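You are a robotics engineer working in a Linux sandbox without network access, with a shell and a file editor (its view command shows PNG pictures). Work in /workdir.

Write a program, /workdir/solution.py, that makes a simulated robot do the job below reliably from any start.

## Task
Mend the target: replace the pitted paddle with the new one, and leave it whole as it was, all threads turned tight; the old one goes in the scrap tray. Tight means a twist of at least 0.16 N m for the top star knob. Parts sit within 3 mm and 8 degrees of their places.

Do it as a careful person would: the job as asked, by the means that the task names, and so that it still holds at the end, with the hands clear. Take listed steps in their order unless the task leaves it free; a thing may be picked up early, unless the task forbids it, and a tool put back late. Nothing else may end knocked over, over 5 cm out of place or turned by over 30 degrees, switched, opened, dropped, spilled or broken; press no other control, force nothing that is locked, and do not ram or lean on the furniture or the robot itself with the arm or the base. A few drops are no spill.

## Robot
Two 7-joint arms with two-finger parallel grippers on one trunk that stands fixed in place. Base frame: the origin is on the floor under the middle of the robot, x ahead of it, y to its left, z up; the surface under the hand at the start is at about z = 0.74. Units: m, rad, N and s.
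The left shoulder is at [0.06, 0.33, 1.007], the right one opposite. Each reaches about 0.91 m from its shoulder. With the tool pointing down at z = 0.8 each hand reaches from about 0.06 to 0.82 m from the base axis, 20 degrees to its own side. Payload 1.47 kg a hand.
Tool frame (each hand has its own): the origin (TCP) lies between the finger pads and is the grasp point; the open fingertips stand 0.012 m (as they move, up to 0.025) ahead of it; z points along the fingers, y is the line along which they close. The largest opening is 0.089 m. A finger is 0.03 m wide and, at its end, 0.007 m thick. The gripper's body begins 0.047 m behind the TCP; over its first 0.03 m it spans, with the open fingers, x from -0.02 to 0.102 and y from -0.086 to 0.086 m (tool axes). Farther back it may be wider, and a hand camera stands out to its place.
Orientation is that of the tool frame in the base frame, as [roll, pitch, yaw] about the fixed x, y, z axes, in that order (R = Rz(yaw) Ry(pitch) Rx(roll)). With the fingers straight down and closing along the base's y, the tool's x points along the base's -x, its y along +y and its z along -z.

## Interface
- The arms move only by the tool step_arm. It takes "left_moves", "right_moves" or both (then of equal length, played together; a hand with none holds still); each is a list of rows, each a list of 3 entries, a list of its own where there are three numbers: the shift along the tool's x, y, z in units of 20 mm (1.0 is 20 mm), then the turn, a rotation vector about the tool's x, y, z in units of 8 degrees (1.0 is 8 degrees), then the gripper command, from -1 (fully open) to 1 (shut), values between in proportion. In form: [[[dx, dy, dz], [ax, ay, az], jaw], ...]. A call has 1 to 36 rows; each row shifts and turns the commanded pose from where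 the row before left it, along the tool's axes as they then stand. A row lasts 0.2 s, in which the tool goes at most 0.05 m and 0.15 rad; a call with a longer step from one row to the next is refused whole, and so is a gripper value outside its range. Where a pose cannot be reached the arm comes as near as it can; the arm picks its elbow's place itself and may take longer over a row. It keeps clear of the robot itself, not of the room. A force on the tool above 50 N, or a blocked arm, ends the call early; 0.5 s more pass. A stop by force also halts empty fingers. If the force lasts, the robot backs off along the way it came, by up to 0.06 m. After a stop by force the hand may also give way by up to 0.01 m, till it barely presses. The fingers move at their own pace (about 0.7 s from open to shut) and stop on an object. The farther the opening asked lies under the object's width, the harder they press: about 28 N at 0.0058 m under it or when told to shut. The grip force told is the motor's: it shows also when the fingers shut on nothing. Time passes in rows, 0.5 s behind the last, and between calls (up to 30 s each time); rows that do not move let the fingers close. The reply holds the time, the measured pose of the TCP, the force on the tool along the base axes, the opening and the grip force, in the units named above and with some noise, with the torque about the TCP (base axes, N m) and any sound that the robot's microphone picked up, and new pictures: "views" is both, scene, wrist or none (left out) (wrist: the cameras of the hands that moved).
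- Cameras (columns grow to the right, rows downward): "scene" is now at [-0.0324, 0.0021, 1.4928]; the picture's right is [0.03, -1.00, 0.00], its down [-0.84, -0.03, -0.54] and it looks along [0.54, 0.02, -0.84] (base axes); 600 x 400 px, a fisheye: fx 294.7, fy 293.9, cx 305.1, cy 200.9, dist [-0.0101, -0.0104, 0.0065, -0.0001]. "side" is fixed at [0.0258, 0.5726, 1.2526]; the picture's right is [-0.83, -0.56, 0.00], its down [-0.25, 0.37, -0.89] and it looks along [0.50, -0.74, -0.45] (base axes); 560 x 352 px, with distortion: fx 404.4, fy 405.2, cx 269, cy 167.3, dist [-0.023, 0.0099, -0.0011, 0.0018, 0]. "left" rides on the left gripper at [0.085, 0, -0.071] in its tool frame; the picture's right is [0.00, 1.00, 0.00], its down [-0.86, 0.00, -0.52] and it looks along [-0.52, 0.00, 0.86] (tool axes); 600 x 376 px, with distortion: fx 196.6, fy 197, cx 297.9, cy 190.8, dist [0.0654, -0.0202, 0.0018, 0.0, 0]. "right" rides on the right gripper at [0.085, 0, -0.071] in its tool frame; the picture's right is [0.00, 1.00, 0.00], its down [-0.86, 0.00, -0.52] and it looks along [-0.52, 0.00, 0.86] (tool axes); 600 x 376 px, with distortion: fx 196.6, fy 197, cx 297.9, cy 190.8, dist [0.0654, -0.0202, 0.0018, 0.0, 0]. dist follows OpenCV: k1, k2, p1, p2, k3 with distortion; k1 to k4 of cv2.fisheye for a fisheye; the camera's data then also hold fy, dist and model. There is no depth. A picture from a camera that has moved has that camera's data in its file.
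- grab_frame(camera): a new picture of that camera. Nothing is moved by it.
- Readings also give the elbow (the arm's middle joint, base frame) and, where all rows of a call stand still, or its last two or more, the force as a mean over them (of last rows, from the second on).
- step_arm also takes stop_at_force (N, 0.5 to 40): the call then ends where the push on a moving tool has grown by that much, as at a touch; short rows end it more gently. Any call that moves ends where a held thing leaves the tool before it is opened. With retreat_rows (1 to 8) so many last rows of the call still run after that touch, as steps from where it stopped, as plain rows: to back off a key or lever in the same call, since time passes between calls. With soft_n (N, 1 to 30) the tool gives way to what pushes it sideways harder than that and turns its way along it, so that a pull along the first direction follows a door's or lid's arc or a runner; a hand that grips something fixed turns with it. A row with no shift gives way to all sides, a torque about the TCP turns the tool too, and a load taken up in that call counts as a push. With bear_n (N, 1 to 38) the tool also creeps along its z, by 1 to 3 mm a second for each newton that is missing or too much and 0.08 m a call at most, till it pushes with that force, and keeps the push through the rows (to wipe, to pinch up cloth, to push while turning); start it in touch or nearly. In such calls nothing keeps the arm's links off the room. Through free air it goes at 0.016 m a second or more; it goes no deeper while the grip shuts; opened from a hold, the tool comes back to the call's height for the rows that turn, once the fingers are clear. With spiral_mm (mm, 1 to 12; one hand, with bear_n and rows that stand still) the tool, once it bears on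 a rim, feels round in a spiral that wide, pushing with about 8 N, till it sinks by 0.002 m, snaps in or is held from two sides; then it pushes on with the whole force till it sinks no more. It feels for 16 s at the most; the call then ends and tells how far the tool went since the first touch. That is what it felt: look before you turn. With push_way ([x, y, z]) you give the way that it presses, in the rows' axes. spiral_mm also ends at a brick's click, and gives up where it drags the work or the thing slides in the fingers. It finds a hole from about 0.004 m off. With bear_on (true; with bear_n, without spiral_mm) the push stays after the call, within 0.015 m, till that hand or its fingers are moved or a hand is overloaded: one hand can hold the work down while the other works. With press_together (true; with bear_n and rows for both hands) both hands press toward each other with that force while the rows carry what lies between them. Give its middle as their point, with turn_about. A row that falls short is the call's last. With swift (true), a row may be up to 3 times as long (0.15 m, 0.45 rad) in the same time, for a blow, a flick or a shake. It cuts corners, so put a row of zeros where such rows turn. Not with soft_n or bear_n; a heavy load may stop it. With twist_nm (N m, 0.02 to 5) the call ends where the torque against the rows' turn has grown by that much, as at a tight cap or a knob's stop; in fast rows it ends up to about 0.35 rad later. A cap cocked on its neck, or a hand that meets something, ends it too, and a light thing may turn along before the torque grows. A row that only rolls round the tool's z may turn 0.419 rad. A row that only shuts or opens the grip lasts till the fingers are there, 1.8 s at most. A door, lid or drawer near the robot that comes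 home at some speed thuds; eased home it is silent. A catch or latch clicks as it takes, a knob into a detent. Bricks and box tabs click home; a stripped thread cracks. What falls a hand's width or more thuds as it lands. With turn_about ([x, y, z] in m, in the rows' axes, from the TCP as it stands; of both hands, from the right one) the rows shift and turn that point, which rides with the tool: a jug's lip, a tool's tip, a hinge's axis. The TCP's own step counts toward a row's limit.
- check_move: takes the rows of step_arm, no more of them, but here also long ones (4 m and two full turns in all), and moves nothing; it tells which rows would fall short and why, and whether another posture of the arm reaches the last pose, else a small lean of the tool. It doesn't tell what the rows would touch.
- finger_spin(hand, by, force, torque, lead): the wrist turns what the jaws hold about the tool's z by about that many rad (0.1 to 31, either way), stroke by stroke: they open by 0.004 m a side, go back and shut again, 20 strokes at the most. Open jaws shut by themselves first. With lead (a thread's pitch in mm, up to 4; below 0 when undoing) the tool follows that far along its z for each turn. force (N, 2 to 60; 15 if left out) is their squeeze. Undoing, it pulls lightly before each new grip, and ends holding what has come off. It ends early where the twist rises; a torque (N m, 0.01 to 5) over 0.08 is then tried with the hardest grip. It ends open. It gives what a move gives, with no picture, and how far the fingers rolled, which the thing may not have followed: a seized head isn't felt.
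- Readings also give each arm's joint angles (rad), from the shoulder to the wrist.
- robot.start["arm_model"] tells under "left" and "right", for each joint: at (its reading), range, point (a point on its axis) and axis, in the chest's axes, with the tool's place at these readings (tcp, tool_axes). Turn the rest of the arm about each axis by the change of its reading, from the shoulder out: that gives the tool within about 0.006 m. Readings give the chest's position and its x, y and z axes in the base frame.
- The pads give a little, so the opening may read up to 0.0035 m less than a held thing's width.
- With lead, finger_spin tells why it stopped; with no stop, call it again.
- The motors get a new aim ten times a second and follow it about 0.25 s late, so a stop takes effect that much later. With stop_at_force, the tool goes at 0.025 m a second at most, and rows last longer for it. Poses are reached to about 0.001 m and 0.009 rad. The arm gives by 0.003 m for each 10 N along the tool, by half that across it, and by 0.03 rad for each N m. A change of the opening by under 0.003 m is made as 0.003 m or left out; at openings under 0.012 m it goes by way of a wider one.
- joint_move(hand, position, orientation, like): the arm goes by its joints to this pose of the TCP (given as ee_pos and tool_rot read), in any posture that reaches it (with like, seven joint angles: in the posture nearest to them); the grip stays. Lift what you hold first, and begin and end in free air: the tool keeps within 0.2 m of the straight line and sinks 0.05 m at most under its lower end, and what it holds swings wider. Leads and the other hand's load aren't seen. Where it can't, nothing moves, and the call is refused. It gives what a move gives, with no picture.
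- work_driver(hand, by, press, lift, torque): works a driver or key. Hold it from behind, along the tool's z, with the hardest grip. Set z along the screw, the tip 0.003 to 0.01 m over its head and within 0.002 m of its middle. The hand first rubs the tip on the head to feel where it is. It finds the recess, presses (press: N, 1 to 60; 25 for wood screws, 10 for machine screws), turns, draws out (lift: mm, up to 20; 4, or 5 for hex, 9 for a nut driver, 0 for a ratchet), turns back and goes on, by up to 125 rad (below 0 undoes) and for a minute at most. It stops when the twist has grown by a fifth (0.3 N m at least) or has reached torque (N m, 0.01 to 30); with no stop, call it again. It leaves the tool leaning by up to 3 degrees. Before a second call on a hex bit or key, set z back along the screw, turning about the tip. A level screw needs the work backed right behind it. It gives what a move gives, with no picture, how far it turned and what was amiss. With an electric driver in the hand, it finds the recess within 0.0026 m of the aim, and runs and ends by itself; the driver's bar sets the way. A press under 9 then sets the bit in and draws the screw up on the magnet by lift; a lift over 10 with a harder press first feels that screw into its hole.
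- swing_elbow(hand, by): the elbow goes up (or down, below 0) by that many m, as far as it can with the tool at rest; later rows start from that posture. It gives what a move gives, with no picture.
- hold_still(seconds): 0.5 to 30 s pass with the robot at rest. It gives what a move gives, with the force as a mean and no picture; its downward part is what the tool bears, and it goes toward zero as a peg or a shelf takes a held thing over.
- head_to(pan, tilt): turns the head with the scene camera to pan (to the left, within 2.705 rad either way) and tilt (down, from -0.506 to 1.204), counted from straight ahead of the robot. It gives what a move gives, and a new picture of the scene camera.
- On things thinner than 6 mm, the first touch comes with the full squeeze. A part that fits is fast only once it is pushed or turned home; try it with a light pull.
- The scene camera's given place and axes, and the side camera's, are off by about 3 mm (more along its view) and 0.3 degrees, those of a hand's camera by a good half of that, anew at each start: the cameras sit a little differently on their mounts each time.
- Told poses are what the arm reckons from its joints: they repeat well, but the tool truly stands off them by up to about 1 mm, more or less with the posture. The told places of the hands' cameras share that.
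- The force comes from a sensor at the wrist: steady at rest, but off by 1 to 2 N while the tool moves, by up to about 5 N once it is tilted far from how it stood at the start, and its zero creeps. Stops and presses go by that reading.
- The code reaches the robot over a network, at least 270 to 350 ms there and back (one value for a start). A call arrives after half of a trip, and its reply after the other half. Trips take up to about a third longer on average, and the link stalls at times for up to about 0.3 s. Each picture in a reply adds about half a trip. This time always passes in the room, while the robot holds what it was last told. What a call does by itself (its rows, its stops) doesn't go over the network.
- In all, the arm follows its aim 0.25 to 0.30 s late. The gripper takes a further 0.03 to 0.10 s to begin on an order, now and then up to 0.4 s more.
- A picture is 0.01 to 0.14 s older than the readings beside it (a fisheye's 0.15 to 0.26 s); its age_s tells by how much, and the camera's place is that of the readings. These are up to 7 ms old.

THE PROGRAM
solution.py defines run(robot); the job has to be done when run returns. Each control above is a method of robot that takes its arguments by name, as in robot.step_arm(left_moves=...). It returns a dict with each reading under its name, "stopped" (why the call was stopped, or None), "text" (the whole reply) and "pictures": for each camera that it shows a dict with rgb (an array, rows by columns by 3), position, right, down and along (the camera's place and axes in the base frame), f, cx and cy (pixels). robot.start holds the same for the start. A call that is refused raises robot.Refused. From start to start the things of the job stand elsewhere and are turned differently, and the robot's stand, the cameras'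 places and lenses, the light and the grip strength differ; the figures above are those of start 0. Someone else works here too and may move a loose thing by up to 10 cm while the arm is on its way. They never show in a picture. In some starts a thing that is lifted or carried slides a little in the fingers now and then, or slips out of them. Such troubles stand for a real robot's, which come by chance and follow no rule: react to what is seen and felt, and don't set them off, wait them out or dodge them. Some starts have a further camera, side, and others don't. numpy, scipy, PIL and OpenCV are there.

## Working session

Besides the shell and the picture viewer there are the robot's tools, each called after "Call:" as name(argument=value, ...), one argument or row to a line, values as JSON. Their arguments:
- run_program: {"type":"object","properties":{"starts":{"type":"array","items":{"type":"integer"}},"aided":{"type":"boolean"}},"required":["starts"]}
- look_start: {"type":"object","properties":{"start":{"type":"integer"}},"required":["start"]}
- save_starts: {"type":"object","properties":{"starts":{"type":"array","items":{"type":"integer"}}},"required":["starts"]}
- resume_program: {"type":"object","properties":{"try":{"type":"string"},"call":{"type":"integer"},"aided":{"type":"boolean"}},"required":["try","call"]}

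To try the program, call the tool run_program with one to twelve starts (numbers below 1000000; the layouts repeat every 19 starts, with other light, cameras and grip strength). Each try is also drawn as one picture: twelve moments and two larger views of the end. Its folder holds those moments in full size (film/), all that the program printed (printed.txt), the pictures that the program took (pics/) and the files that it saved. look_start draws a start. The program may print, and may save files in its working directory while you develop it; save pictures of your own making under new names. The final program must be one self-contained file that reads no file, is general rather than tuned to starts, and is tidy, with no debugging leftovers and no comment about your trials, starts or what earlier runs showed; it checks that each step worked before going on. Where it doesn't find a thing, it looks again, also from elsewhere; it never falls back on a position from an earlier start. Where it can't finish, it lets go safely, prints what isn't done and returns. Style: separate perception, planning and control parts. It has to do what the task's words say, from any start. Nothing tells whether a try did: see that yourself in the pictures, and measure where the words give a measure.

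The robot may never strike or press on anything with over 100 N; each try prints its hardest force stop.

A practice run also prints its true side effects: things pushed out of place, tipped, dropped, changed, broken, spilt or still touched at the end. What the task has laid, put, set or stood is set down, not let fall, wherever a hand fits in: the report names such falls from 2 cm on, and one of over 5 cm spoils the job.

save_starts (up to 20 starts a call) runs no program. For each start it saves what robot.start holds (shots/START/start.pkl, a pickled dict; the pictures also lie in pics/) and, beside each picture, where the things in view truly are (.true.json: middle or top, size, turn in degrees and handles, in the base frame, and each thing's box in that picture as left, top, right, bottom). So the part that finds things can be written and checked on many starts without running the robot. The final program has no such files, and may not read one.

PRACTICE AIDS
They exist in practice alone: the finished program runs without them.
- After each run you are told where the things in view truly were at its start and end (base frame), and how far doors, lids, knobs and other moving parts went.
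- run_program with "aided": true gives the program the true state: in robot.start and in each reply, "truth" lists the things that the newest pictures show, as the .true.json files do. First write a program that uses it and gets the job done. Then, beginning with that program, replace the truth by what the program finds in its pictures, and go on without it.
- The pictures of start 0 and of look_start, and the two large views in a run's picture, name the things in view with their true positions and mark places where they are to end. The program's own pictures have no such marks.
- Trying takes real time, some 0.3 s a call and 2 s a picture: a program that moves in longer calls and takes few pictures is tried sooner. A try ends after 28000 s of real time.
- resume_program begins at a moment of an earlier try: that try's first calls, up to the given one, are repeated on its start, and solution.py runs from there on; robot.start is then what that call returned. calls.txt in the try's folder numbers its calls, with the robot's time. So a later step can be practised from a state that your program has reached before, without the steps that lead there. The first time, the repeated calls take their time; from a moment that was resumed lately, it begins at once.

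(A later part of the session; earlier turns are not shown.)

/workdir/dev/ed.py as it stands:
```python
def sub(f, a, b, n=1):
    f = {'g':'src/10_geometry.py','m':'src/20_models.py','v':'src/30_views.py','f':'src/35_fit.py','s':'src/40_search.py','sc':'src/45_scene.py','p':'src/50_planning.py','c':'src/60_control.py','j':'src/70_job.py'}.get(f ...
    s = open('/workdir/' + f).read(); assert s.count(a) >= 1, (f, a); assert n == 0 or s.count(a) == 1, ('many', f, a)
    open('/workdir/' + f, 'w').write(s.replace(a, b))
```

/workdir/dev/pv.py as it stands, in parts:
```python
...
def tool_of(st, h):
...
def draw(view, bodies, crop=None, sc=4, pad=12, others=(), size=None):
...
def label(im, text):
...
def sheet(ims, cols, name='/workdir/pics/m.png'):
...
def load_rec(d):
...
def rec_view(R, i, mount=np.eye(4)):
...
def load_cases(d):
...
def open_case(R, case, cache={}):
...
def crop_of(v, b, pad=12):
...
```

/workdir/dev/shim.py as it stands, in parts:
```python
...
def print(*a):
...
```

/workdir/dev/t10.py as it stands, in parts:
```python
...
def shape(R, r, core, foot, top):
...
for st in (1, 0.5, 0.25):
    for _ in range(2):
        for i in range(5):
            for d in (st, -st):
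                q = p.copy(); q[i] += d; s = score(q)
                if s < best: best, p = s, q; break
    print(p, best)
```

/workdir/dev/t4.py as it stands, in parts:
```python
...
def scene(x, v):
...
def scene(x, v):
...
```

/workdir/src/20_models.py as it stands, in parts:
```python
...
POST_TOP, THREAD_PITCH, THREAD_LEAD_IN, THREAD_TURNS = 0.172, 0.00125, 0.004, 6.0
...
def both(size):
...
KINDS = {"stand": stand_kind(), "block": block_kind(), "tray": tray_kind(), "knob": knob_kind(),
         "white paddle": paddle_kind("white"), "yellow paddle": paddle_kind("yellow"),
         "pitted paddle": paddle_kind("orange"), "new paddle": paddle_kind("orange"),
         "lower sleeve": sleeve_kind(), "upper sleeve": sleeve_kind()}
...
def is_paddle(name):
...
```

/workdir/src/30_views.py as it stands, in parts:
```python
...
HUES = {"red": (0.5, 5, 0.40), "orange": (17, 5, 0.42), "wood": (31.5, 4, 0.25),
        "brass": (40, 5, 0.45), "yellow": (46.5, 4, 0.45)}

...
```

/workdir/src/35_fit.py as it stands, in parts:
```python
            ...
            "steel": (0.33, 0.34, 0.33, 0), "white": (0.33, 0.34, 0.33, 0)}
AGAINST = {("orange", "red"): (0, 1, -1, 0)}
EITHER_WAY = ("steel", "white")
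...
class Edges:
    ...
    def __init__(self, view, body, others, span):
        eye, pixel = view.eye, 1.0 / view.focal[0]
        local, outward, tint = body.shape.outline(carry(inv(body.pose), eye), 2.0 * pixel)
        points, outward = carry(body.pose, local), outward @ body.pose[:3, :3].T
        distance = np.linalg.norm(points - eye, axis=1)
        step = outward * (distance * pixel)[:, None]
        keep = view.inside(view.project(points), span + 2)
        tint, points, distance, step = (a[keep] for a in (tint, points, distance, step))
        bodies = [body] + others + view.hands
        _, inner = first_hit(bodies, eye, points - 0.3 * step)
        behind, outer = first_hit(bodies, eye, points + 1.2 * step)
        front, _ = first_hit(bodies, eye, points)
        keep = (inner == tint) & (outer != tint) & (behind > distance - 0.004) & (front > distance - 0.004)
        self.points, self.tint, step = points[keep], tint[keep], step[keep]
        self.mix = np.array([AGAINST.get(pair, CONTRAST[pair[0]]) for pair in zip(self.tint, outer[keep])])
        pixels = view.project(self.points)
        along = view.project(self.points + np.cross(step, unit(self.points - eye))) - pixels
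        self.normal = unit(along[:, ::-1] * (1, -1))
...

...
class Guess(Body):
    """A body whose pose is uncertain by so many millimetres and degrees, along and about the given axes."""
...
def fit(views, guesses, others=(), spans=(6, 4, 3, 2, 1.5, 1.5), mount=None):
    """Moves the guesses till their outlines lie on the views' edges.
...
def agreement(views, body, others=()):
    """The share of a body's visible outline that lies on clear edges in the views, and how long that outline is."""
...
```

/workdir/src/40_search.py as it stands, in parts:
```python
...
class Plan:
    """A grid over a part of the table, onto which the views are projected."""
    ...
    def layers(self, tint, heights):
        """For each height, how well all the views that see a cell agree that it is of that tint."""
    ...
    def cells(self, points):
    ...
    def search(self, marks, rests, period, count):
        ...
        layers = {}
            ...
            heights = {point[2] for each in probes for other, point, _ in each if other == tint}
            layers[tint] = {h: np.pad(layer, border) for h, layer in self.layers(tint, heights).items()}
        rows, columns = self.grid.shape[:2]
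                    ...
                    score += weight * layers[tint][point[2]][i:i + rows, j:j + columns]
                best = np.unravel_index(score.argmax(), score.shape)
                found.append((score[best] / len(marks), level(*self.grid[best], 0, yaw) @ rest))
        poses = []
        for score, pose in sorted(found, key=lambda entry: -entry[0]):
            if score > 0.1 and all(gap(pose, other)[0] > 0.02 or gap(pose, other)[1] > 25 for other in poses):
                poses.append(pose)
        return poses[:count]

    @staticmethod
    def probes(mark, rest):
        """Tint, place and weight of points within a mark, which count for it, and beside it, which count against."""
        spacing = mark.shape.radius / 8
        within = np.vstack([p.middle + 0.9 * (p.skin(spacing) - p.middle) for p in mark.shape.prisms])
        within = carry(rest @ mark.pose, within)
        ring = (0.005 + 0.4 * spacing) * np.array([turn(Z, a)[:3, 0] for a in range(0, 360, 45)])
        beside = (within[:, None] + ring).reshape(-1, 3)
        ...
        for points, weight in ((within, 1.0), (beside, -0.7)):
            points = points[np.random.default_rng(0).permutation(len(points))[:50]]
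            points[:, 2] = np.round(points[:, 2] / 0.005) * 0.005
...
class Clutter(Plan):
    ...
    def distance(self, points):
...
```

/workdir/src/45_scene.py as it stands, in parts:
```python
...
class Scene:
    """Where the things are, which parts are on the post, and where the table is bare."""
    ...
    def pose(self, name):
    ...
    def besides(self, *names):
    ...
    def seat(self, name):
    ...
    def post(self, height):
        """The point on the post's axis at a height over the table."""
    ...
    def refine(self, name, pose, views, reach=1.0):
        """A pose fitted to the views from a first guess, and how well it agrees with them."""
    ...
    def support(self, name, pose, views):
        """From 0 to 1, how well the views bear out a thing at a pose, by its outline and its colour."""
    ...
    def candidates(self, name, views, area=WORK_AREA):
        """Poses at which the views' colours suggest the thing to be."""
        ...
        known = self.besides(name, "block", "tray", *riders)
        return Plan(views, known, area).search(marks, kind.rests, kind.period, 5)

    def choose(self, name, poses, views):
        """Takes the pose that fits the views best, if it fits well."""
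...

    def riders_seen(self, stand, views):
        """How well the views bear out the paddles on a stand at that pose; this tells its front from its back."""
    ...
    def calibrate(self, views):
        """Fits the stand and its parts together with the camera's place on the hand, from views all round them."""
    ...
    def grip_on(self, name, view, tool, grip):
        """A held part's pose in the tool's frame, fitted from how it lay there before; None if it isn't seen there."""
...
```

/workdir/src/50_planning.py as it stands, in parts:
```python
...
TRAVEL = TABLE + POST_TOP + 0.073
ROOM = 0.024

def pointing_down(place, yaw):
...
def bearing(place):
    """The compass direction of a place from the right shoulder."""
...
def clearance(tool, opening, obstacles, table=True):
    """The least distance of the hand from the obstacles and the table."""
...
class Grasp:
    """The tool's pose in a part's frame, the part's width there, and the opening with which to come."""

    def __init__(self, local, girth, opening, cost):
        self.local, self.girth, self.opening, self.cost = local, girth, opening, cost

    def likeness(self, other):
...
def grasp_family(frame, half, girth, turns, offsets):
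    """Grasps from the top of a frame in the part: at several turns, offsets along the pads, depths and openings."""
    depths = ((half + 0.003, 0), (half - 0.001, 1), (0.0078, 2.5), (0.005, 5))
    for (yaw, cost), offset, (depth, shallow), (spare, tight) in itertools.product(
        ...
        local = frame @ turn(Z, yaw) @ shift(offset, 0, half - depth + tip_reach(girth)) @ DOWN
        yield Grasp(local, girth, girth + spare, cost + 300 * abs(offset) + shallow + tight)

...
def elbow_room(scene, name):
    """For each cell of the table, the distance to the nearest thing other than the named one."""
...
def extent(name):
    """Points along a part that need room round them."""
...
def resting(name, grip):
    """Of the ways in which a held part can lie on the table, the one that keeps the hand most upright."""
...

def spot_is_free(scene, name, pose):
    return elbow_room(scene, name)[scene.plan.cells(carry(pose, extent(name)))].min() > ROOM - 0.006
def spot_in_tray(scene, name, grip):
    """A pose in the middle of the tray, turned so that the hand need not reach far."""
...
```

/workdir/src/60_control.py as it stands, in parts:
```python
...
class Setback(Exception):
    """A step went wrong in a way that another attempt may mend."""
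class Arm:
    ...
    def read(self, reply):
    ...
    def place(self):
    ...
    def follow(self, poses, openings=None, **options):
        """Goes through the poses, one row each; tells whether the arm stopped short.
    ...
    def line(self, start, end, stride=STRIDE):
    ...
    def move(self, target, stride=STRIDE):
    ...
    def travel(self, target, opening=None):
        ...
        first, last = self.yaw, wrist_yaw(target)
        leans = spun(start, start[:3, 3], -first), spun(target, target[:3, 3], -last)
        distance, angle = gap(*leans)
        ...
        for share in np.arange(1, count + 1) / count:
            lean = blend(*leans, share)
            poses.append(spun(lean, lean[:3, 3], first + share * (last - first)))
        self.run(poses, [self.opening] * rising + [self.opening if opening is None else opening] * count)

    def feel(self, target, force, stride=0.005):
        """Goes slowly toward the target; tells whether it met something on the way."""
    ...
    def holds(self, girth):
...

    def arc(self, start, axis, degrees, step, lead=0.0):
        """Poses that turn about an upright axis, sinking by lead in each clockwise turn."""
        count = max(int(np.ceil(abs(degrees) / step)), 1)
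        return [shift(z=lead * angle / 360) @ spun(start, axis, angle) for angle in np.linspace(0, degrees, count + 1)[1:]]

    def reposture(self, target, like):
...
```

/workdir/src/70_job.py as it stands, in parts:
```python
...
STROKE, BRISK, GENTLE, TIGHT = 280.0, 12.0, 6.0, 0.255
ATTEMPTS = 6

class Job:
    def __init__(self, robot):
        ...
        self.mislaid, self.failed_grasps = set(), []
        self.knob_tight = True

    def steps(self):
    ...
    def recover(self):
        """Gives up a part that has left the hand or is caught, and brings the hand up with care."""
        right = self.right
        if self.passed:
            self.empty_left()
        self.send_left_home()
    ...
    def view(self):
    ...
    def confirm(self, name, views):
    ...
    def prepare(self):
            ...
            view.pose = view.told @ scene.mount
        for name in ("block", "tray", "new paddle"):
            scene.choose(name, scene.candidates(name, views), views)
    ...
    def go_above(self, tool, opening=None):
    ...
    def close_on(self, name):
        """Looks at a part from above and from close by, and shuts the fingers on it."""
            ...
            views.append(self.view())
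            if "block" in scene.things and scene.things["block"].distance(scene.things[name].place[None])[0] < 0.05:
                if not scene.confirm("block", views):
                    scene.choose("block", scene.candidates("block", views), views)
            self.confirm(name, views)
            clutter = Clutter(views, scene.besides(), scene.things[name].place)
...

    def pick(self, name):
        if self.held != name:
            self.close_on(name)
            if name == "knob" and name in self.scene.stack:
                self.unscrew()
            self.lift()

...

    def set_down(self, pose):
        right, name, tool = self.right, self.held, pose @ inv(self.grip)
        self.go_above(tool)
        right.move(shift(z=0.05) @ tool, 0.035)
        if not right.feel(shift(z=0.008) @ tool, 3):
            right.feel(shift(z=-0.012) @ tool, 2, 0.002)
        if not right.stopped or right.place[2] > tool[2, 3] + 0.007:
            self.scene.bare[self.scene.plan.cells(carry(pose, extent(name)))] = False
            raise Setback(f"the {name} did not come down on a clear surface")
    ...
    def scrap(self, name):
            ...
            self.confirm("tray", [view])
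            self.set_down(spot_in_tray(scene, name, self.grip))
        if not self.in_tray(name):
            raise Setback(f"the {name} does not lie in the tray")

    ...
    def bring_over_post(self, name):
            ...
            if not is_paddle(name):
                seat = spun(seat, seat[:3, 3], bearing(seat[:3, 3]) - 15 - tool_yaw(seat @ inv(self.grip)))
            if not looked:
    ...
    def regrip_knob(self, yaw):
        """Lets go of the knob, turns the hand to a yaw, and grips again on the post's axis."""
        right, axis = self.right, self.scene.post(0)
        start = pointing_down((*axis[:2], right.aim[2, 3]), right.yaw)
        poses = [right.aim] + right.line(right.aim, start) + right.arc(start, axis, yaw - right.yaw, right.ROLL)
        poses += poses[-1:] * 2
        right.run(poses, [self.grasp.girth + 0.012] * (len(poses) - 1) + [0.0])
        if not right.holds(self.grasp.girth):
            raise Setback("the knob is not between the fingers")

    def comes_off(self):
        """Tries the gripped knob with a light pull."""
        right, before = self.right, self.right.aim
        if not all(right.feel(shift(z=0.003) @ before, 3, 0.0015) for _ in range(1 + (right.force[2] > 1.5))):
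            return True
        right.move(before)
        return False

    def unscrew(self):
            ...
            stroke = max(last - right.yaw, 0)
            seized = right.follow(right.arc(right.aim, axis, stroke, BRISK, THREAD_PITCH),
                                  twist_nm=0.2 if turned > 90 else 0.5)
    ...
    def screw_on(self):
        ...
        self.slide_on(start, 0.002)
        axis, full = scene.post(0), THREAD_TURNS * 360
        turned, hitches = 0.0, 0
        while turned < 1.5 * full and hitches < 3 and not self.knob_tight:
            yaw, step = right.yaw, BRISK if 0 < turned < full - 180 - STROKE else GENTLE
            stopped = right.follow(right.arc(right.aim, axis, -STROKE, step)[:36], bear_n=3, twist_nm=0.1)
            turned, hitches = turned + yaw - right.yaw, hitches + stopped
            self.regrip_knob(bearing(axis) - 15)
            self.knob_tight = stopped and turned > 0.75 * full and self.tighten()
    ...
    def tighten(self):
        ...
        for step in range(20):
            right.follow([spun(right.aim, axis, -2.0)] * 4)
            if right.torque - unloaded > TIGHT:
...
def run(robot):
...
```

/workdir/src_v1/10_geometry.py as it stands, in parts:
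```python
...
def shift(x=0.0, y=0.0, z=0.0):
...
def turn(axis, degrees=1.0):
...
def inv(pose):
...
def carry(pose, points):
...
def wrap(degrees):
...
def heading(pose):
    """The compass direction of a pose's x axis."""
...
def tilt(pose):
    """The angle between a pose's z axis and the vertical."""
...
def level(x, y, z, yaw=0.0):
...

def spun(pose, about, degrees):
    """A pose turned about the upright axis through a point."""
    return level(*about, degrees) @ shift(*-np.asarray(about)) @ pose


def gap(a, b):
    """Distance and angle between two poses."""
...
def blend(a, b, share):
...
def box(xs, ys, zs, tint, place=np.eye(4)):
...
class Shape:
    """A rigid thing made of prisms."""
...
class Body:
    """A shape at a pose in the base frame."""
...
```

View /workdir/pics/m.png

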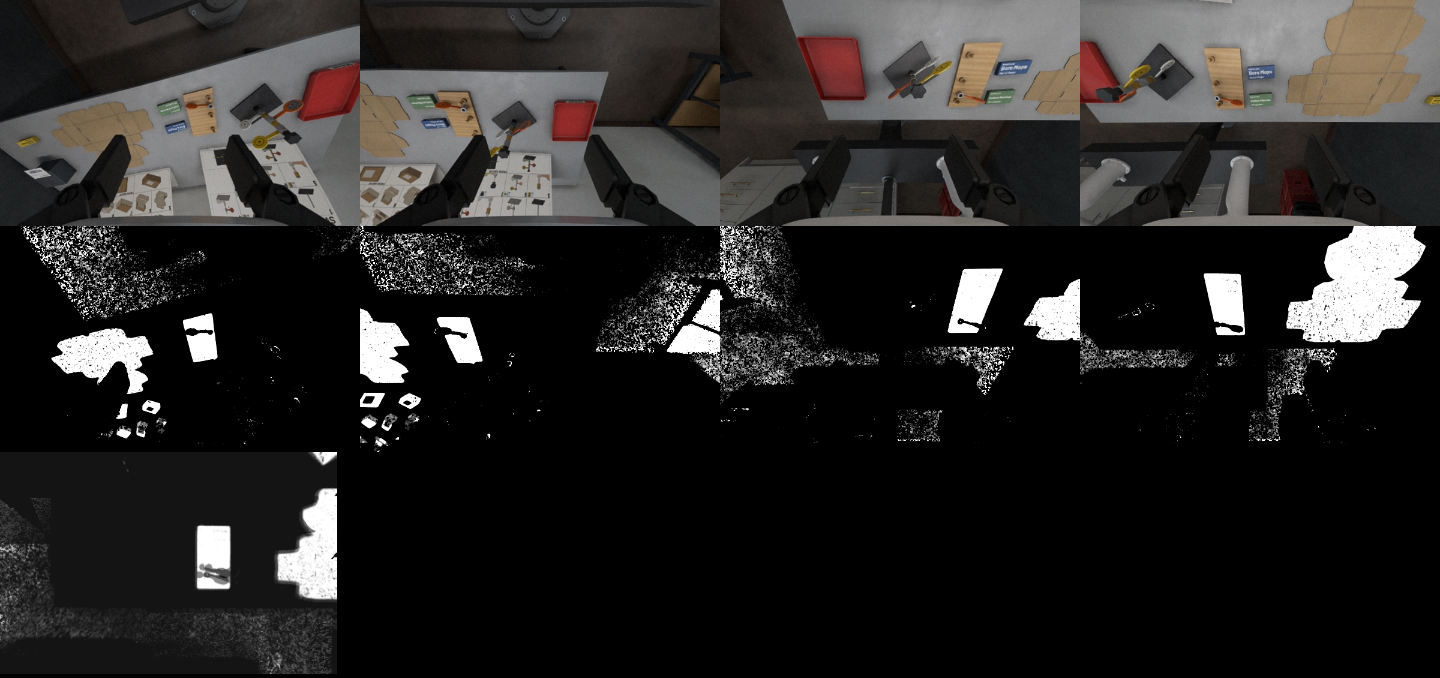

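```bash
cd /workdir; cat > dev/slides.py <<'E'
exec(open('/workdir/dev/pv.py').read())
lifts=0
for d in sorted(glob.glob('runs/%s_start*'%sys.argv[1])):
    if not os.path.exists(d+'/rec.pkl'): continue
    R=load_rec(d); prev={}
    for i,(n,kw,r) in enumerate(R):
        if not isinstance(r,dict) or 'right_ee_pos' not in r or 'truth' not in r: continue
        for h in ('right','left'):
            T=tool_of(r,h); w=r[h+'_grip_width']
            if r[h+'_gripper_force']<10 or w<0.002: prev[h]=None; continue
            c=[t for t in r['truth'] if ('paddle' in t['name'] or 'sleeve' in t['name'] or 'knob' in t['name']) and 'centre' in t]
            if not c: continue
            key=lambda t: np.linalg.norm(carry(inv(T),t['centre'])[1:]-[0,0.022])+0.3*abs(abs(carry(inv(T),t['centre'])[0])-(0.04 if 'paddle' in t['name'] and h=='right' else 0))
            t=min(c,key=key); loc=carry(inv(T),t['centre'])*1000
            p=prev.get(h)
            if p is None: lifts+=1
            elif p[0]==t['name'] and np.abs(loc-p[1]).max()>2.2 and not ('knob' in t['name'] and r[h+'_ee_pos'][2]<0.95 and r[h+'_ee_pos'][2]>0.92):
                print(d[5:],i,h[0],t['name'],(loc-p[1]).round(1),'tilt',p[2],t['tilt'],'z %.3f->%.3f'%(p[3],T[2,3]),{k:v for k,v in kw.items() if 'moves' not in k and k!='push_way'})
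            prev[h]=(t['name'],loc,t['tilt'],T[2,3])
E
python3 dev/slides.py '01[68]' | cut -c1-170
```

```text
016_start1 128 r new paddle [-1.   0.7  4.7] tilt 94 90 z 0.986->1.043 {}
016_start14 92 r yellow paddle [-0.4 -0.2  3.2] tilt 2 2 z 0.985->0.985 {}
016_start3 80 r yellow paddle [-0.  -0.5  3. ] tilt 7 3 z 0.826->0.784 {'stop_at_force': 3}
016_start6 137 r new paddle [-0.  -0.1 -2.3] tilt 90 90 z 1.054->1.053 {}
018_start20 80 r yellow paddle [ 0.   0.5 -2.4] tilt 4 7 z 0.784->0.775 {'stop_at_force': 2}
018_start24 152 r new paddle [ 0.1  0.8 -4.2] tilt 4 3 z 0.916->0.872 {'bear_n': 4, 'spiral_mm': 4}
018_start29 128 r yellow paddle [-0.5 -0.2 -3. ] tilt 2 7 z 0.782->0.775 {'stop_at_force': 2}
018_start29 266 r top star knob [ 1.3  1.4 -2.6] tilt 0 0 z 0.922->0.919 {}
018_start30 127 r new paddle [-1.4 -1.2  3.7] tilt 5 7 z 0.985->0.986 {}
018_start30 134 r new paddle [ 0.9 -0.1 -2.7] tilt 5 2 z 0.920->0.865 {'bear_n': 7, 'spiral_mm': 4}
018_start31 176 r new paddle [-0.6  0.1  2.2] tilt 0 5 z 0.963->0.952 {'stop_at_force': 3}
```

```bash
cd /workdir; cat > /tmp/e.py <<'E'
exec(open('/workdir/dev/ed.py').read())
sub('v','"brass": (40, 5, 0.45)','"brass": (46, 11, 0.30)')
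sub('s','permutation(len(points))[:50]]','permutation(len(points))[:max(50, int(1200 * mark.shape.radius))]]')
sub('j','for name in ("block", "tray", "new paddle"):','for name in ("tray", "new paddle", "block"):')
sub('j','ATTEMPTS = 6','ATTEMPTS = 8')
sub('j','''            if "block" in scene.things and scene.things["block"].distance(scene.things[name].place[None])[0] < 0.05:
                if not scene.confirm("block", views):
                    scene.choose("block", scene.candidates("block", views), views)
''','''            scene.update_block(scene.things[name].place, views)
''')
sub('sc','''    def riders_seen(''','''    def update_block(self, place, views):
        """Brings the peg block up to date, unless it is known to stand well away from a place."""
        if "block" in self.things and (self.things["block"].distance(place[None])[0] > 0.05 or self.confirm("block", views)):
            return
        self.choose("block", self.candidates("block", views), views)

    def riders_seen(''')
sub('j','''        right, before = self.right, self.right.aim
        if not all(right.feel(shift(z=0.003) @ before, 3, 0.0015) for _ in range(1 + (right.force[2] > 1.5))):
            return True
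        right.move(before)
        return False
''','''        right, before, height = self.right, self.right.aim, self.right.place[2]
        for _ in range(1 + (right.force[2] > 1.5)):
            right.feel(shift(z=0.007) @ before, 3, 0.0015)
            if right.place[2] > height + 0.003:
                return True
        right.move(before)
        return False
''')
# force centring
sub('j','''        right, axis = self.right, self.scene.post(0)
        start = pointing_down((*axis[:2], right.aim[2, 3]), right.yaw)
        poses = [right.aim] + right.line(right.aim, start) + right.arc(start, axis, yaw - right.yaw, right.ROLL)
        poses += poses[-1:] * 2
        right.run(poses, [self.grasp.girth + 0.012] * (len(poses) - 1) + [0.0])
        if not right.holds(self.grasp.girth):
            raise Setback("the knob is not between the fingers")
''','''        right, axis = self.right, self.ease_axis()
        start = pointing_down((*axis[:2], right.aim[2, 3]), right.yaw)
        poses = [right.aim] + right.line(right.aim, start) + right.arc(start, axis, yaw - right.yaw, right.ROLL)
        poses += poses[-1:] * 2
        right.run(poses, [self.grasp.girth + 0.012] * (len(poses) - 1) + [0.0])
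        if not right.holds(self.grasp.girth):
            raise Setback("the knob is not between the fingers")
        self.ease_axis()

    def ease_axis(self):
        """The axis about which to turn the knob; it gives way to the sideways push that the hand feels."""
        self.leeway = np.clip(self.leeway + GIVE * self.right.force * (1, 1, 0), -0.003, 0.003)
        return self.scene.post(0) + self.leeway
''')
sub('j','''        right, axis = self.right, self.scene.post(0)
        last, turned = bearing(axis) - 15, 0.0
''','''        right = self.right
        last, turned = bearing(right.place) - 15, 0.0
''')
sub('j','right.arc(right.aim, axis, stroke, BRISK, THREAD_PITCH)','right.arc(right.aim, stroke, BRISK, THREAD_PITCH)')
sub('j','right.arc(start, axis, yaw - right.yaw, right.ROLL)','right.arc(start, yaw - right.yaw, right.ROLL)')
sub('j','right.arc(right.aim, axis, -STROKE, step)','right.arc(right.aim, -STROKE, step)')
sub('j','''        axis, full = scene.post(0), THREAD_TURNS * 360
        turned, hitches = 0.0, 0
''','''        turned, hitches, full = 0.0, 0, THREAD_TURNS * 360
''')
sub('j','self.regrip_knob(bearing(axis) - 15)','self.regrip_knob(bearing(right.place) - 15)')
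sub('j','''        right, axis = self.right, self.scene.post(0)
        right.follow([right.aim] * 8,''','''        right = self.right
        right.follow([right.aim] * 8,''')
sub('j','right.follow([spun(right.aim, axis, -2.0)] * 4)','right.follow(right.arc(right.aim, -2.0, 2.0) * 4)')
sub('c','''    def arc(self, start, axis, degrees, step, lead=0.0):
        """Poses that turn about an upright axis, sinking by lead in each clockwise turn."""
        count = max(int(np.ceil(abs(degrees) / step)), 1)
        return [shift(z=lead * angle / 360) @ spun(start, axis, angle) for angle in np.linspace(0, degrees, count + 1)[1:]]
''','''    @staticmethod
    def arc(start, degrees, step, lead=0.0):
        """Poses that turn on the spot about the vertical, sinking by lead in each clockwise turn."""
        angles = np.linspace(0, degrees, max(int(np.ceil(abs(degrees) / step)), 1) + 1)[1:]
        return [shift(z=lead * angle / 360) @ spun(start, angle) for angle in angles]
''')
sub('g','''def spun(pose, about, degrees):
    """A pose turned about the upright axis through a point."""
    return level(*about, degrees) @ shift(*-np.asarray(about)) @ pose
''','''def spun(pose, degrees):
    """A pose turned on the spot about the vertical."""
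    return level(*pose[:3, 3], degrees) @ shift(*-pose[:3, 3]) @ pose
''')
sub('c','spun(start, start[:3, 3], -first), spun(target, target[:3, 3], -last)','spun(start, -first), spun(target, -last)')
sub('c','''            lean = blend(*leans, share)
            poses.append(spun(lean, lean[:3, 3], first + share * (last - first)))
''','''            poses.append(spun(blend(*leans, share), first + share * (last - first)))
''')
sub('j','spun(seat, seat[:3, 3], bearing','spun(seat, bearing')
sub('j','''        self.knob_tight = True
''','''        self.knob_tight, self.leeway = True, np.zeros(3)
''')
sub('j','ATTEMPTS = 8','GIVE = 0.00012\nATTEMPTS = 8')
# depths
sub('p','depths = ((half + 0.003, 0), (half - 0.001, 1), (0.0078, 2.5), (0.005, 5))','depths = ((half + 0.003, 0), (0.011, 1.5), (0.0078, 4), (0.005, 6))')
sub('p','''    """The tool's pose in a part's frame, the part's width there, and the opening with which to come."""

    def __init__(self, local, girth, opening, cost):
        self.local, self.girth, self.opening, self.cost = local, girth, opening, cost
''','''    """The tool's pose in a part's frame, the part's width there, the opening to come with, and the pads' overlap."""

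    def __init__(self, local, girth, opening, depth, cost):
        self.local, self.girth, self.opening, self.depth, self.cost = local, girth, opening, depth, cost
''')
sub('p','yield Grasp(local, girth, girth + spare, cost +','yield Grasp(local, girth, girth + spare, depth, cost +')
sub('p','''def spot_is_free(''','''def short_carry(scene, name, tool, opening):
    """The shortest shift, made low over the table, that gives a gripped part room all round; or None."""
    room, points = elbow_room(scene, name), carry(scene.pose(name), extent(name))
    for step in sorted(np.mgrid[-0.2:0.2:0.01, -0.2:0.2:0.01, 0:1].reshape(3, -1).T, key=np.linalg.norm):
        if room[scene.plan.cells(points + step)].min() > ROOM + 0.01 and all(
                clearance(shift(*share * step + LOW_CARRY * Z) @ tool, opening, scene.besides(name)) > 0.005
                for share in np.linspace(0, 1, 6)):
            return shift(*step)
    return None


def spot_is_free(''')
sub('p','ROOM = 0.024','ROOM, LOW_CARRY, FIRM_DEPTH = 0.024, 0.055, 0.01')
sub('j','''            self.close_on(name)
            if name == "knob"''','''            self.close_on(name)
            if self.grasp.depth < FIRM_DEPTH and name not in self.scene.stack:
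                self.grip_deeper()
            if name == "knob"''')
sub('j','''    def pick(self, name):''','''    def grip_deeper(self):
        """Takes a part that the fingertips only just hold to a place close by with more room, and grips it anew."""
        right, name = self.right, self.held
        step = short_carry(self.scene, name, right.aim, self.grasp.opening)
        if step is not None and not right.feel(shift(z=LOW_CARRY) @ right.aim, 5):
            self.lower(level(*(step @ right.aim @ self.grip)[:2, 3], 0, heading(right.aim @ self.grip)) @ resting(name, self.grip))
            self.close_on(name)

    def pick(self, name):''')
sub('j','''    def set_down(self, pose):
        right, name, tool = self.right, self.held, pose @ inv(self.grip)
        self.go_above(tool)
        right.move(shift(z=0.05) @ tool, 0.035)
''','''    def set_down(self, pose):
        self.go_above(pose @ inv(self.grip))
        self.lower(pose)

    def lower(self, pose):
        right, name, tool = self.right, self.held, pose @ inv(self.grip)
        right.move(shift(z=LOW_CARRY) @ tool, 0.035)
''')
sub('j','''            self.set_down(spot_in_tray(scene, name, self.grip))
        if not''','''            self.set_down(spot_in_tray(scene, name, self.grip))
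            self.confirm("tray", [self.view()])
        if not''')
E
python3 /tmp/e.py; cat > dev/g1.py <<'E'
exec(open('/workdir/dev/pv.py').read())
NAMES={'knob':'top star knob','upper sleeve':'brass sleeve'}
def truth_err(name,pose,v):
    c=carry(pose,(0.0405,0,0) if is_paddle(name) else (0,0,0))
    T=[t for t in v.truth if t['name']==NAMES.get(name,name)]
    if not T: return None
    t=min(T,key=lambda t:np.linalg.norm(c-t['centre'])); return (c-t['centre'])*1000,t
if __name__=='__main__':
  ims=[]
  for d in sorted(glob.glob('runs/018_*')):
    R=load_rec(d)
    for c in load_cases(d):
        if c[0]!='grip_on' or is_paddle(c[1][0]): continue
        sc,(name,v,tool,grip),r=open_case(R,c)
        b=Body(KINDS[name].shape,tool@(grip if r is None else r)); sh=agreement([v],b,sc.besides(name))[0]
        if sh<0.7: ims.append(label(draw(v,[b],crop=crop_of(v,b),size=220),'%s %d %.2f'%(d[-2:],v.n,sh)))
  sheet(ims[:18],6)
E
python3 dev/g1.py
```

```text
(440, 1320, 3)
```

View /workdir/pics/m.png

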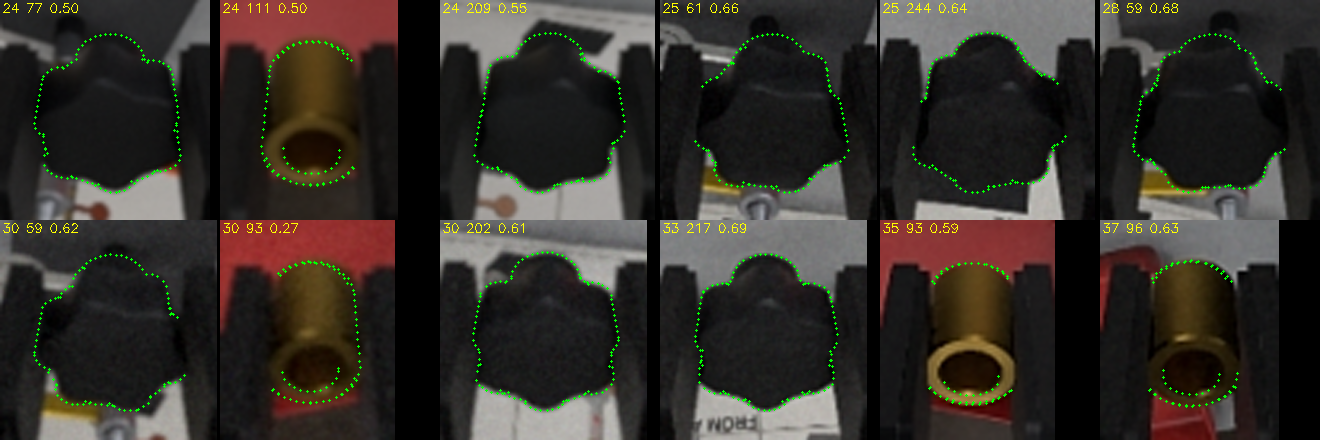

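```bash
cd /workdir; cat > /tmp/e.py <<'E'
exec(open('/workdir/dev/ed.py').read())
sub('f','AGAINST = {("orange", "red"): (0, 1, -1, 0)}','AGAINST = {(tint, "red"): (0, 1, -1, 0) for tint in ("orange", "yellow", "brass")}')
sub('f','''(front > distance - 0.004)
''','''(front > distance - 0.004)
        keep &= (tint != "black") | (outer != "hand")
''')
E
python3 /tmp/e.py; cat > dev/g2.py <<'E'
exec(open('/workdir/dev/g1.py').read().split("if __name__")[0])
out={}
for d in sorted(glob.glob('runs/%s_*'%sys.argv[1])):
    R=load_rec(d)
    for c in load_cases(d):
        if c[0]!='grip_on': continue
        sc,(name,v,tool,grip),_=open_case(R,c)
        r=sc.grip_on(name,v,tool,grip)
        if r is None: print(d,v.n,name,'NONE'); continue
        b=Body(KINDS[name].shape,tool@r); sh=agreement([v],b,sc.besides(name))[0]
        e,t=truth_err(name,b.pose,v); ts=[t for t in v.truth if t['name']=='target stand']
        e=tool[:3,:3].T@e; dt=abs(min(tilt(b.pose),180-tilt(b.pose))-min(t['tilt'],180-t['tilt']))
        out.setdefault(name.split()[-1],[]).append(np.r_[e,dt,sh])
        if np.abs(e).max()>2.5 or dt>3 or sh<0.65: print(d[5:],v.n,name,e.round(1),'tilt %.1f/%d'%(tilt(b.pose),t['tilt']),round(sh,2))
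for k,o in out.items(): print(k,len(o),np.mean(o,0).round(2),np.std(o,0).round(2))
E
python3 dev/g2.py 018; cat > dev/prep.py <<'E'
exec(open('/workdir/dev/pv.py').read())
NM={'stand':'target stand','block':'wooden peg block','tray':'scrap tray'}
for d in sorted(glob.glob('runs/%s_*'%sys.argv[1])):
    R=load_rec(d); G=[i for i,r in enumerate(R) if r[0]=='grab_frame'][:7]; t0=time.time()
    views=[rec_view(R,i) for i in G]; sc=Scene(); T=[t for v in views for t in v.truth if 'centre' in t]
    ok=sc.choose('stand',sc.candidates('stand',views[:4]),views[:4]) and sc.calibrate(views[4:]); views=views[:4]
    for v in views: v.pose=v.told@sc.mount
    line=''
    for n in ('tray','new paddle','block'):
        if not sc.choose(n,sc.candidates(n,views),views): line+=' | %s MISSING'%n; continue
        t=[t for t in T if t['name']==NM.get(n,n)]; p=sc.pose(n)
        e=(carry(p,(0.0405,0,0) if is_paddle(n) else (0,0,0))-t[0]['centre'])[:2]*1000 if t else np.zeros(2)
        line+=' | %s %.2f %s %.0f'%(n[:5],sc.support(n,p,views),e.round(0),(wrap(2*(heading(p)-t[0]['yaw']))/2 if n=='tray' else wrap(heading(p)-t[0]['yaw'])) if t else 0)
    print(d[5:],ok,line,'%.0fs'%(time.time()-t0))
E
python3 dev/prep.py '01[68]'
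```

```text
018_start20 76 yellow paddle [-3.1 -0.5 -1. ] tilt 7.4/5 0.96
018_start21 101 upper sleeve [ 3.4 -0.8 -1.7] tilt 1.5/0 0.9
018_start24 148 new paddle [-0.1 -0.8 -2.6] tilt 2.3/2 0.96
018_start30 128 new paddle [ 1.3  1.2 -2. ] tilt 2.3/7 0.96
018_start33 112 pitted paddle [-2.4  0.4 -1.6] tilt 5.3/2 0.94
knob 24 [-0.49  0.18  0.26  0.56  0.87] [0.97 0.68 0.45 0.46 0.07]
paddle 51 [-0.08 -0.01 -0.53  1.22  0.96] [1.12 0.91 1.1  0.94 0.02]
sleeve 24 [ 0.38 -0.07 -0.2   0.92  0.9 ] [1.08 0.88 0.94 0.59 0.04]
016_start0 True  | tray 0.78 [-0.  2.] -0 | new p 0.93 [0. 1.] -0 | block 0.78 [-0.  1.] 0 11s
016_start1 True  | tray 0.92 [1. 2.] -0 | new p 0.97 [-0.  0.] -0 | block 0.78 [-0.  1.] -1 11s
016_start14 True  | tray 0.77 [-1.  2.] -0 | new p 0.92 [-2.  0.] 1 | block 0.98 [-3.  1.] 0 11s
016_start16 True  | tray 0.79 [ 1. -1.] -0 | new p 0.95 [ 1. -2.] -0 | block 0.85 [ 1. -1.] 1 11s
016_start3 True  | tray 0.82 [ 1. -0.] -0 | new p 0.95 [ 1. -0.] -0 | block 0.78 [ 1. -0.] 0 11s
016_start6 True  | tray 0.67 [-1.  1.] 0 | new p 0.85 [ 1. -1.] -1 | block 0.89 [1. 0.] -0 11s
018_start20 True  | tray 0.91 [-1.  3.] -0 | new p 0.97 [-2.  1.] -0 | block 0.94 [-2.  1.] -1 11s
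018_start21 True  | tray 0.82 [2. 0.] -0 | new p 0.98 [ 1. -0.] 0 | block 0.96 [ 1. -1.] -0 11s
018_start24 True  | tray 0.78 [-2.  3.] 0 | new p 0.95 [-1.  1.] 0 | block 0.89 [-1.  1.] 0 11s
018_start25 True  | tray 0.74 [1. 1.] 0 | new p 0.85 [1. 0.] -1 | block 0.83 [ 1. -0.] -0 11s
018_start26 True  | tray 0.82 [-1.  2.] -0 | new p 0.95 [0. 0.] 0 | block 0.93 [-1.  1.] 0 11s
018_start28 True  | tray 0.78 [1. 3.] -0 | new p 0.96 [1. 2.] -1 | block 0.86 [1. 2.] 0 10s
018_start29 True  | tray 0.89 [1. 2.] -0 | new p 0.94 [-1.  1.] 0 | block 0.93 [-1.  0.] -0 11s
018_start30 True  | tray 0.85 [2. 3.] -0 | new p 0.92 [2. 2.] 0 | block 0.86 [2. 1.] 0 11s
018_start31 True  | tray 0.84 [ 0. -0.] -0 | new p 0.94 [-2. -1.] 0 | block 0.87 [-1. -1.] -0 11s
018_start33 True  | tray 0.76 [-1. -0.] 0 | new p 0.92 [ 0. -2.] 1 | block 0.92 [-0. -1.] 1 11s
018_start35 True  | tray 0.75 [2. 0.] -0 | new p 0.96 [ 0. -0.] -0 | block MISSING 11s
018_start37 True  | tray 0.77 [1. 2.] -0 | new p 0.92 [-1.  1.] -0 | block 0.79 [-1.  1.] -0 11s
```

```bash
cd /workdir; cat > dev/k8.py <<'E'
exec(open('/workdir/dev/pv.py').read())
d='runs/018_start35'; R=load_rec(d); G=[i for i,r in enumerate(R) if r[0]=='grab_frame'][:7]
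views=[rec_view(R,i) for i in G]; sc=Scene()
sc.choose('stand',sc.candidates('stand',views[:4]),views[:4]) and sc.calibrate(views[4:]); views=views[:4]
for v in views: v.pose=v.told@sc.mount
for n in ('tray','new paddle'): sc.choose(n,sc.candidates(n,views),views)
for p in sc.candidates('block',views):
    q,s=sc.refine('block',p,views,2.5); print(p[:2,3],round(heading(p)),q[:2,3],round(heading(q)),round(s,2))
P=Plan(views,sc.besides('tray')); L=P.layers('wood',[0.754])[0.754]
ims=[cv2.resize(np.dstack([(L[::-1,::-1]*255).astype(np.uint8)]*3),None,fx=1.5,fy=1.5),np.clip(views[3].rgb,0,255).astype(np.uint8)]
sheet(ims,2)
E
python3 dev/k8.py
```

```text
[ 0.378 -0.669] 90 [ 0.377 -0.668] 93 0.08
[ 0.36  -0.651] 140 [ 0.354 -0.661] 141 0.14
[ 0.381 -0.633] 0 [ 0.378 -0.635] 2 0.17
[ 0.375 -0.645] 170 [ 0.379 -0.648] -179 0.16
[ 0.399 -0.654] 40 [ 0.406 -0.662] 39 0.15
(376, 1200, 3)
```

View /workdir/pics/m.png

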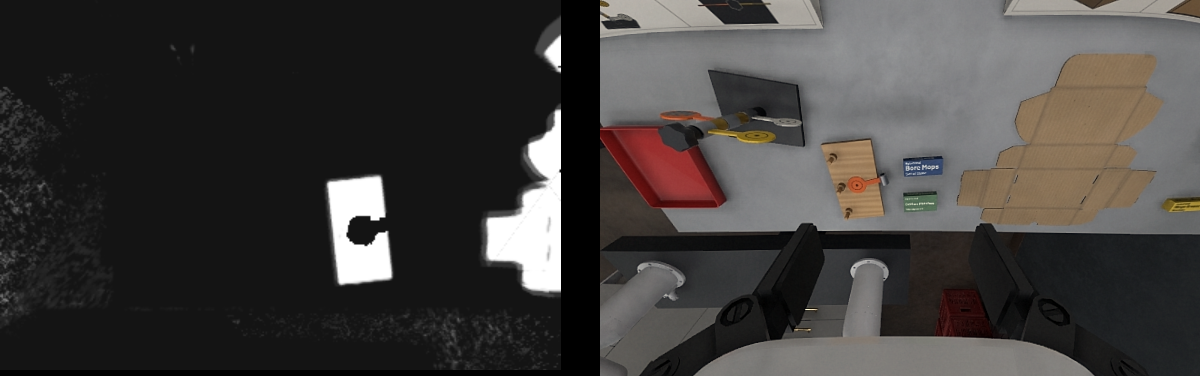

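```bash
cd /workdir; cat > /tmp/e.py <<'E'
exec(open('/workdir/dev/ed.py').read())
sub('s','np.pad(layer, border)','np.pad(layer, border, "edge")')
sub('s','(0.005 + 0.4 * spacing)','(0.004 + 0.9 * spacing)')
sub('s','''                best = np.unravel_index(score.argmax(), score.shape)
                found.append((score[best] / len(marks), level(*self.grid[best], 0, yaw) @ rest))
        poses = []
        for score, pose in sorted(found, key=lambda entry: -entry[0]):
            if score > 0.1 and all(gap(pose, other)[0] > 0.02 or gap(pose, other)[1] > 25 for other in poses):
                poses.append(pose)
        return poses[:count]
''','''                for _ in range(2):
                    i, j = np.unravel_index(score.argmax(), score.shape)
                    found.append((score[i, j] / len(marks), level(*self.grid[i, j], 0, yaw) @ rest))
                    score[max(i - border, 0):i + border, max(j - border, 0):j + border] = 0
        poses = []
        for score, pose in sorted(found, key=lambda entry: -entry[0]):
            gaps = np.array([gap(pose, other) for other in poses]).reshape(-1, 2)
            crowded = np.sum(gaps[:, 0] < border * self.cell) >= count - 2
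            if score > 0.1 and len(poses) < count and not crowded and not np.all(gaps < (0.02, 25), 1).any():
                poses.append(pose)
        return poses
''')
sub('sc','kind.period, 5)','kind.period, 6)')
E
python3 /tmp/e.py; python3 dev/prep.py '01[68]' | cut -c1-120
```

```text
016_start0 True  | tray 0.78 [-0.  2.] -0 | new p 0.93 [0. 1.] -0 | block 0.78 [-0.  1.] 0 11s
016_start1 True  | tray 0.92 [1. 2.] -0 | new p 0.97 [-0.  0.] -0 | block 0.78 [-0.  1.] -1 10s
016_start14 True  | tray 0.77 [-1.  2.] -0 | new p 0.92 [-2.  0.] 1 | block 0.98 [-3.  1.] 0 10s
016_start16 True  | tray 0.79 [ 1. -1.] -0 | new p 0.96 [ 1. -2.] -0 | block 0.84 [ 1. -1.] 1 10s
016_start3 True  | tray 0.82 [ 1. -0.] -0 | new p 0.95 [ 1. -0.] -0 | block 0.78 [ 1. -0.] 0 10s
016_start6 True  | tray 0.66 [-1.  1.] 0 | new p 0.85 [ 1. -1.] -1 | block 0.89 [1. 0.] -0 10s
018_start20 True  | tray 0.91 [-1.  3.] -0 | new p 0.97 [-2.  1.] -0 | block 0.94 [-2.  1.] -1 10s
018_start21 True  | tray 0.83 [2. 0.] -0 | new p 0.98 [ 1. -0.] 0 | block 0.96 [ 1. -1.] -0 10s
018_start24 True  | tray 0.78 [-2.  3.] 0 | new p 0.95 [-1.  1.] 0 | block 0.89 [-1.  1.] 0 10s
018_start25 True  | tray 0.73 [1. 1.] 0 | new p 0.85 [1. 0.] -1 | block 0.83 [ 1. -0.] -0 11s
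018_start26 True  | tray 0.82 [-1.  2.] -0 | new p 0.95 [0. 0.] 0 | block 0.92 [-1.  1.] 0 10s
018_start28 True  | tray 0.78 [2. 3.] -0 | new p 0.96 [1. 2.] -1 | block 0.86 [1. 2.] 0 11s
018_start29 True  | tray 0.89 [1. 2.] -0 | new p 0.94 [-1.  1.] 0 | block 0.93 [-1.  0.] -0 11s
018_start30 True  | tray 0.85 [2. 3.] -0 | new p 0.92 [2. 2.] 0 | block 0.86 [2. 1.] 0 11s
018_start31 True  | tray 0.83 [ 0. -0.] -0 | new p 0.94 [-2. -1.] 0 | block 0.87 [-1. -1.] -0 11s
018_start33 True  | tray 0.76 [-1. -0.] 0 | new p 0.92 [ 0. -2.] 1 | block 0.92 [-0. -1.] 1 10s
018_start35 True  | tray 0.75 [2. 0.] -0 | new p 0.97 [ 0. -0.] -0 | block 0.81 [-0.  0.] 0 11s
018_start37 True  | tray 0.76 [0. 2.] -0 | new p 0.92 [-1.  1.] -0 | block 0.79 [-1.  1.] -0 11s
```

```bash
cd /workdir; grep -h "refine tray 1" runs/018_*/trace.txt | awk '{printf "%s ",$5}'; cat > dev/k9.py <<'E'
exec(open('/workdir/dev/pv.py').read())
ims=[]
for s in (25,35):
    d='runs/018_start%d'%s; R=load_rec(d); C=[c for c in load_cases(d) if c[0]=='refine' and c[1][0]=='tray']
    best=max((c for c in C if len(c[1][2])==4),key=lambda c:c[3][1])
    for c,ks in ((best,(1,2)),(C[-1],(0,))):
        sc,(name,pose,views,*_),r=open_case(R,c); b=Body(KINDS[name].shape,r[0])
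        for k in ks: ims.append(draw(views[k],[b],crop=crop_of(views[k],b),size=440,others=sc.besides('tray')))
sheet(ims,3)
E
python3 dev/k9.py
```

```text
0.75 0.73 0.73 0.72 0.73 0.74 0.73 0.75 0.74 0.75 0.76 0.74 (880, 1320, 3)
```

View /workdir/pics/m.png

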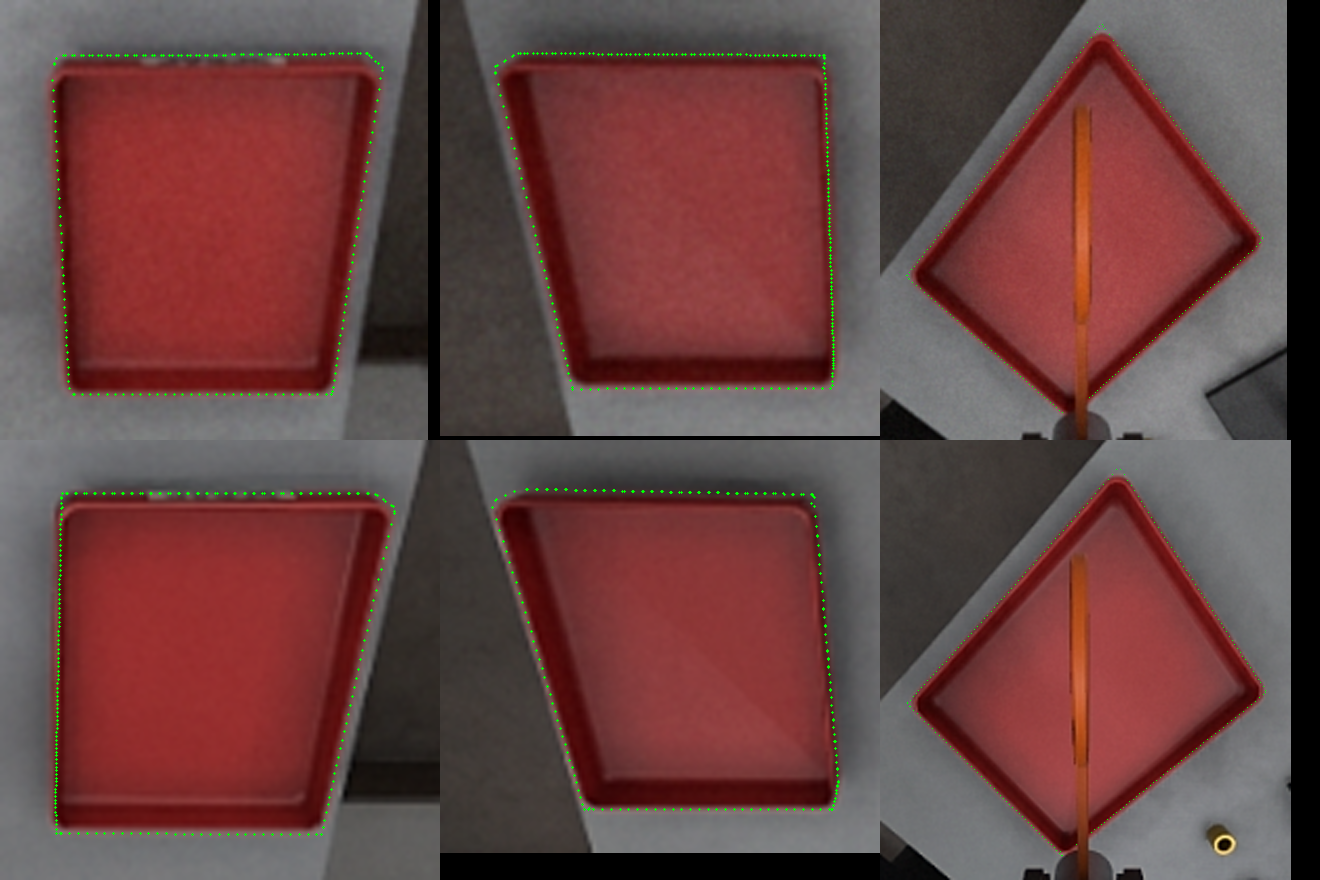

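```bash
cd /workdir; cat > dev/k10.py <<'E'
exec(open('/workdir/dev/pv.py').read())
D=[]
for s in (25,35,20,30,33):
    d='runs/018_start%d'%s; R=load_rec(d); C=[c for c in load_cases(d) if c[0]=='refine' and c[1][0]=='tray']
    best=max((c for c in C if len(c[1][2])==4),key=lambda c:c[3][1])
    for c in (best,C[-1]):
        sc,(name,pose,views,*_),r=open_case(R,c); D.append((views,r[0],sc.besides('tray')))
def shape(x,y,inset,lip):
    P=[]
    for s in (-1,1):
        P+=[box((s*(x-inset-0.002),s*(x-inset)),both(y-inset),(0,0.03),'red'),box(both(x-inset),(s*(y-inset-0.002),s*(y-inset)),(0,0.03),'red')]
        P+=[box((s*(x-inset-0.001),s*x),both(y-inset),(0.03-lip,0.03),'red'),box(both(x-inset),(s*(y-inset-0.001),s*y),(0.03-lip,0.03),'red')]
    return Shape(P+[box(both(x-inset),both(y-inset),(0,0.004),'red')])
for p in [(.078,.094,.0001,.003),(.078,.094,.003,.003),(.0785,.0935,.003,.003),(.0785,.0935,.004,.003),(.078,.093,.003,.003),(.0775,.0925,.003,.003),(.079,.094,.004,.003)]:
    sh=shape(*p); o=[]
    for views,pose,oth in D:
        g=Guess(sh,pose,(4,4,.2,.05,.05,4)); fit(views,[g],oth,(3,2,1.5)); o.append(agreement(views,g,oth)[0])
    print(p,np.round(o,2),np.mean(o).round(3))
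E
python3 dev/k10.py
```

```text
(0.078, 0.094, 0.0001, 0.003) [0.76 0.73 0.79 0.79 0.92 0.78 0.87 0.77 0.78 0.78] 0.797
(0.078, 0.094, 0.003, 0.003) [0.8  0.74 0.81 0.81 0.8  0.8  0.75 0.79 0.8  0.79] 0.79
(0.0785, 0.0935, 0.003, 0.003) [0.84 0.85 0.83 0.98 0.74 0.97 0.76 0.97 0.8  0.97] 0.871
(0.0785, 0.0935, 0.004, 0.003) [0.71 0.83 0.75 0.96 0.8  0.96 0.81 0.96 0.81 0.95] 0.854
(0.078, 0.093, 0.003, 0.003) [0.74 0.56 0.76 0.71 0.69 0.7  0.71 0.7  0.69 0.71] 0.698
(0.0775, 0.0925, 0.003, 0.003) [0.62 0.51 0.66 0.52 0.66 0.52 0.63 0.53 0.55 0.53] 0.575
(0.079, 0.094, 0.004, 0.003) [0.8  0.98 0.81 0.98 0.84 0.98 0.85 0.97 0.86 0.98] 0.904
```

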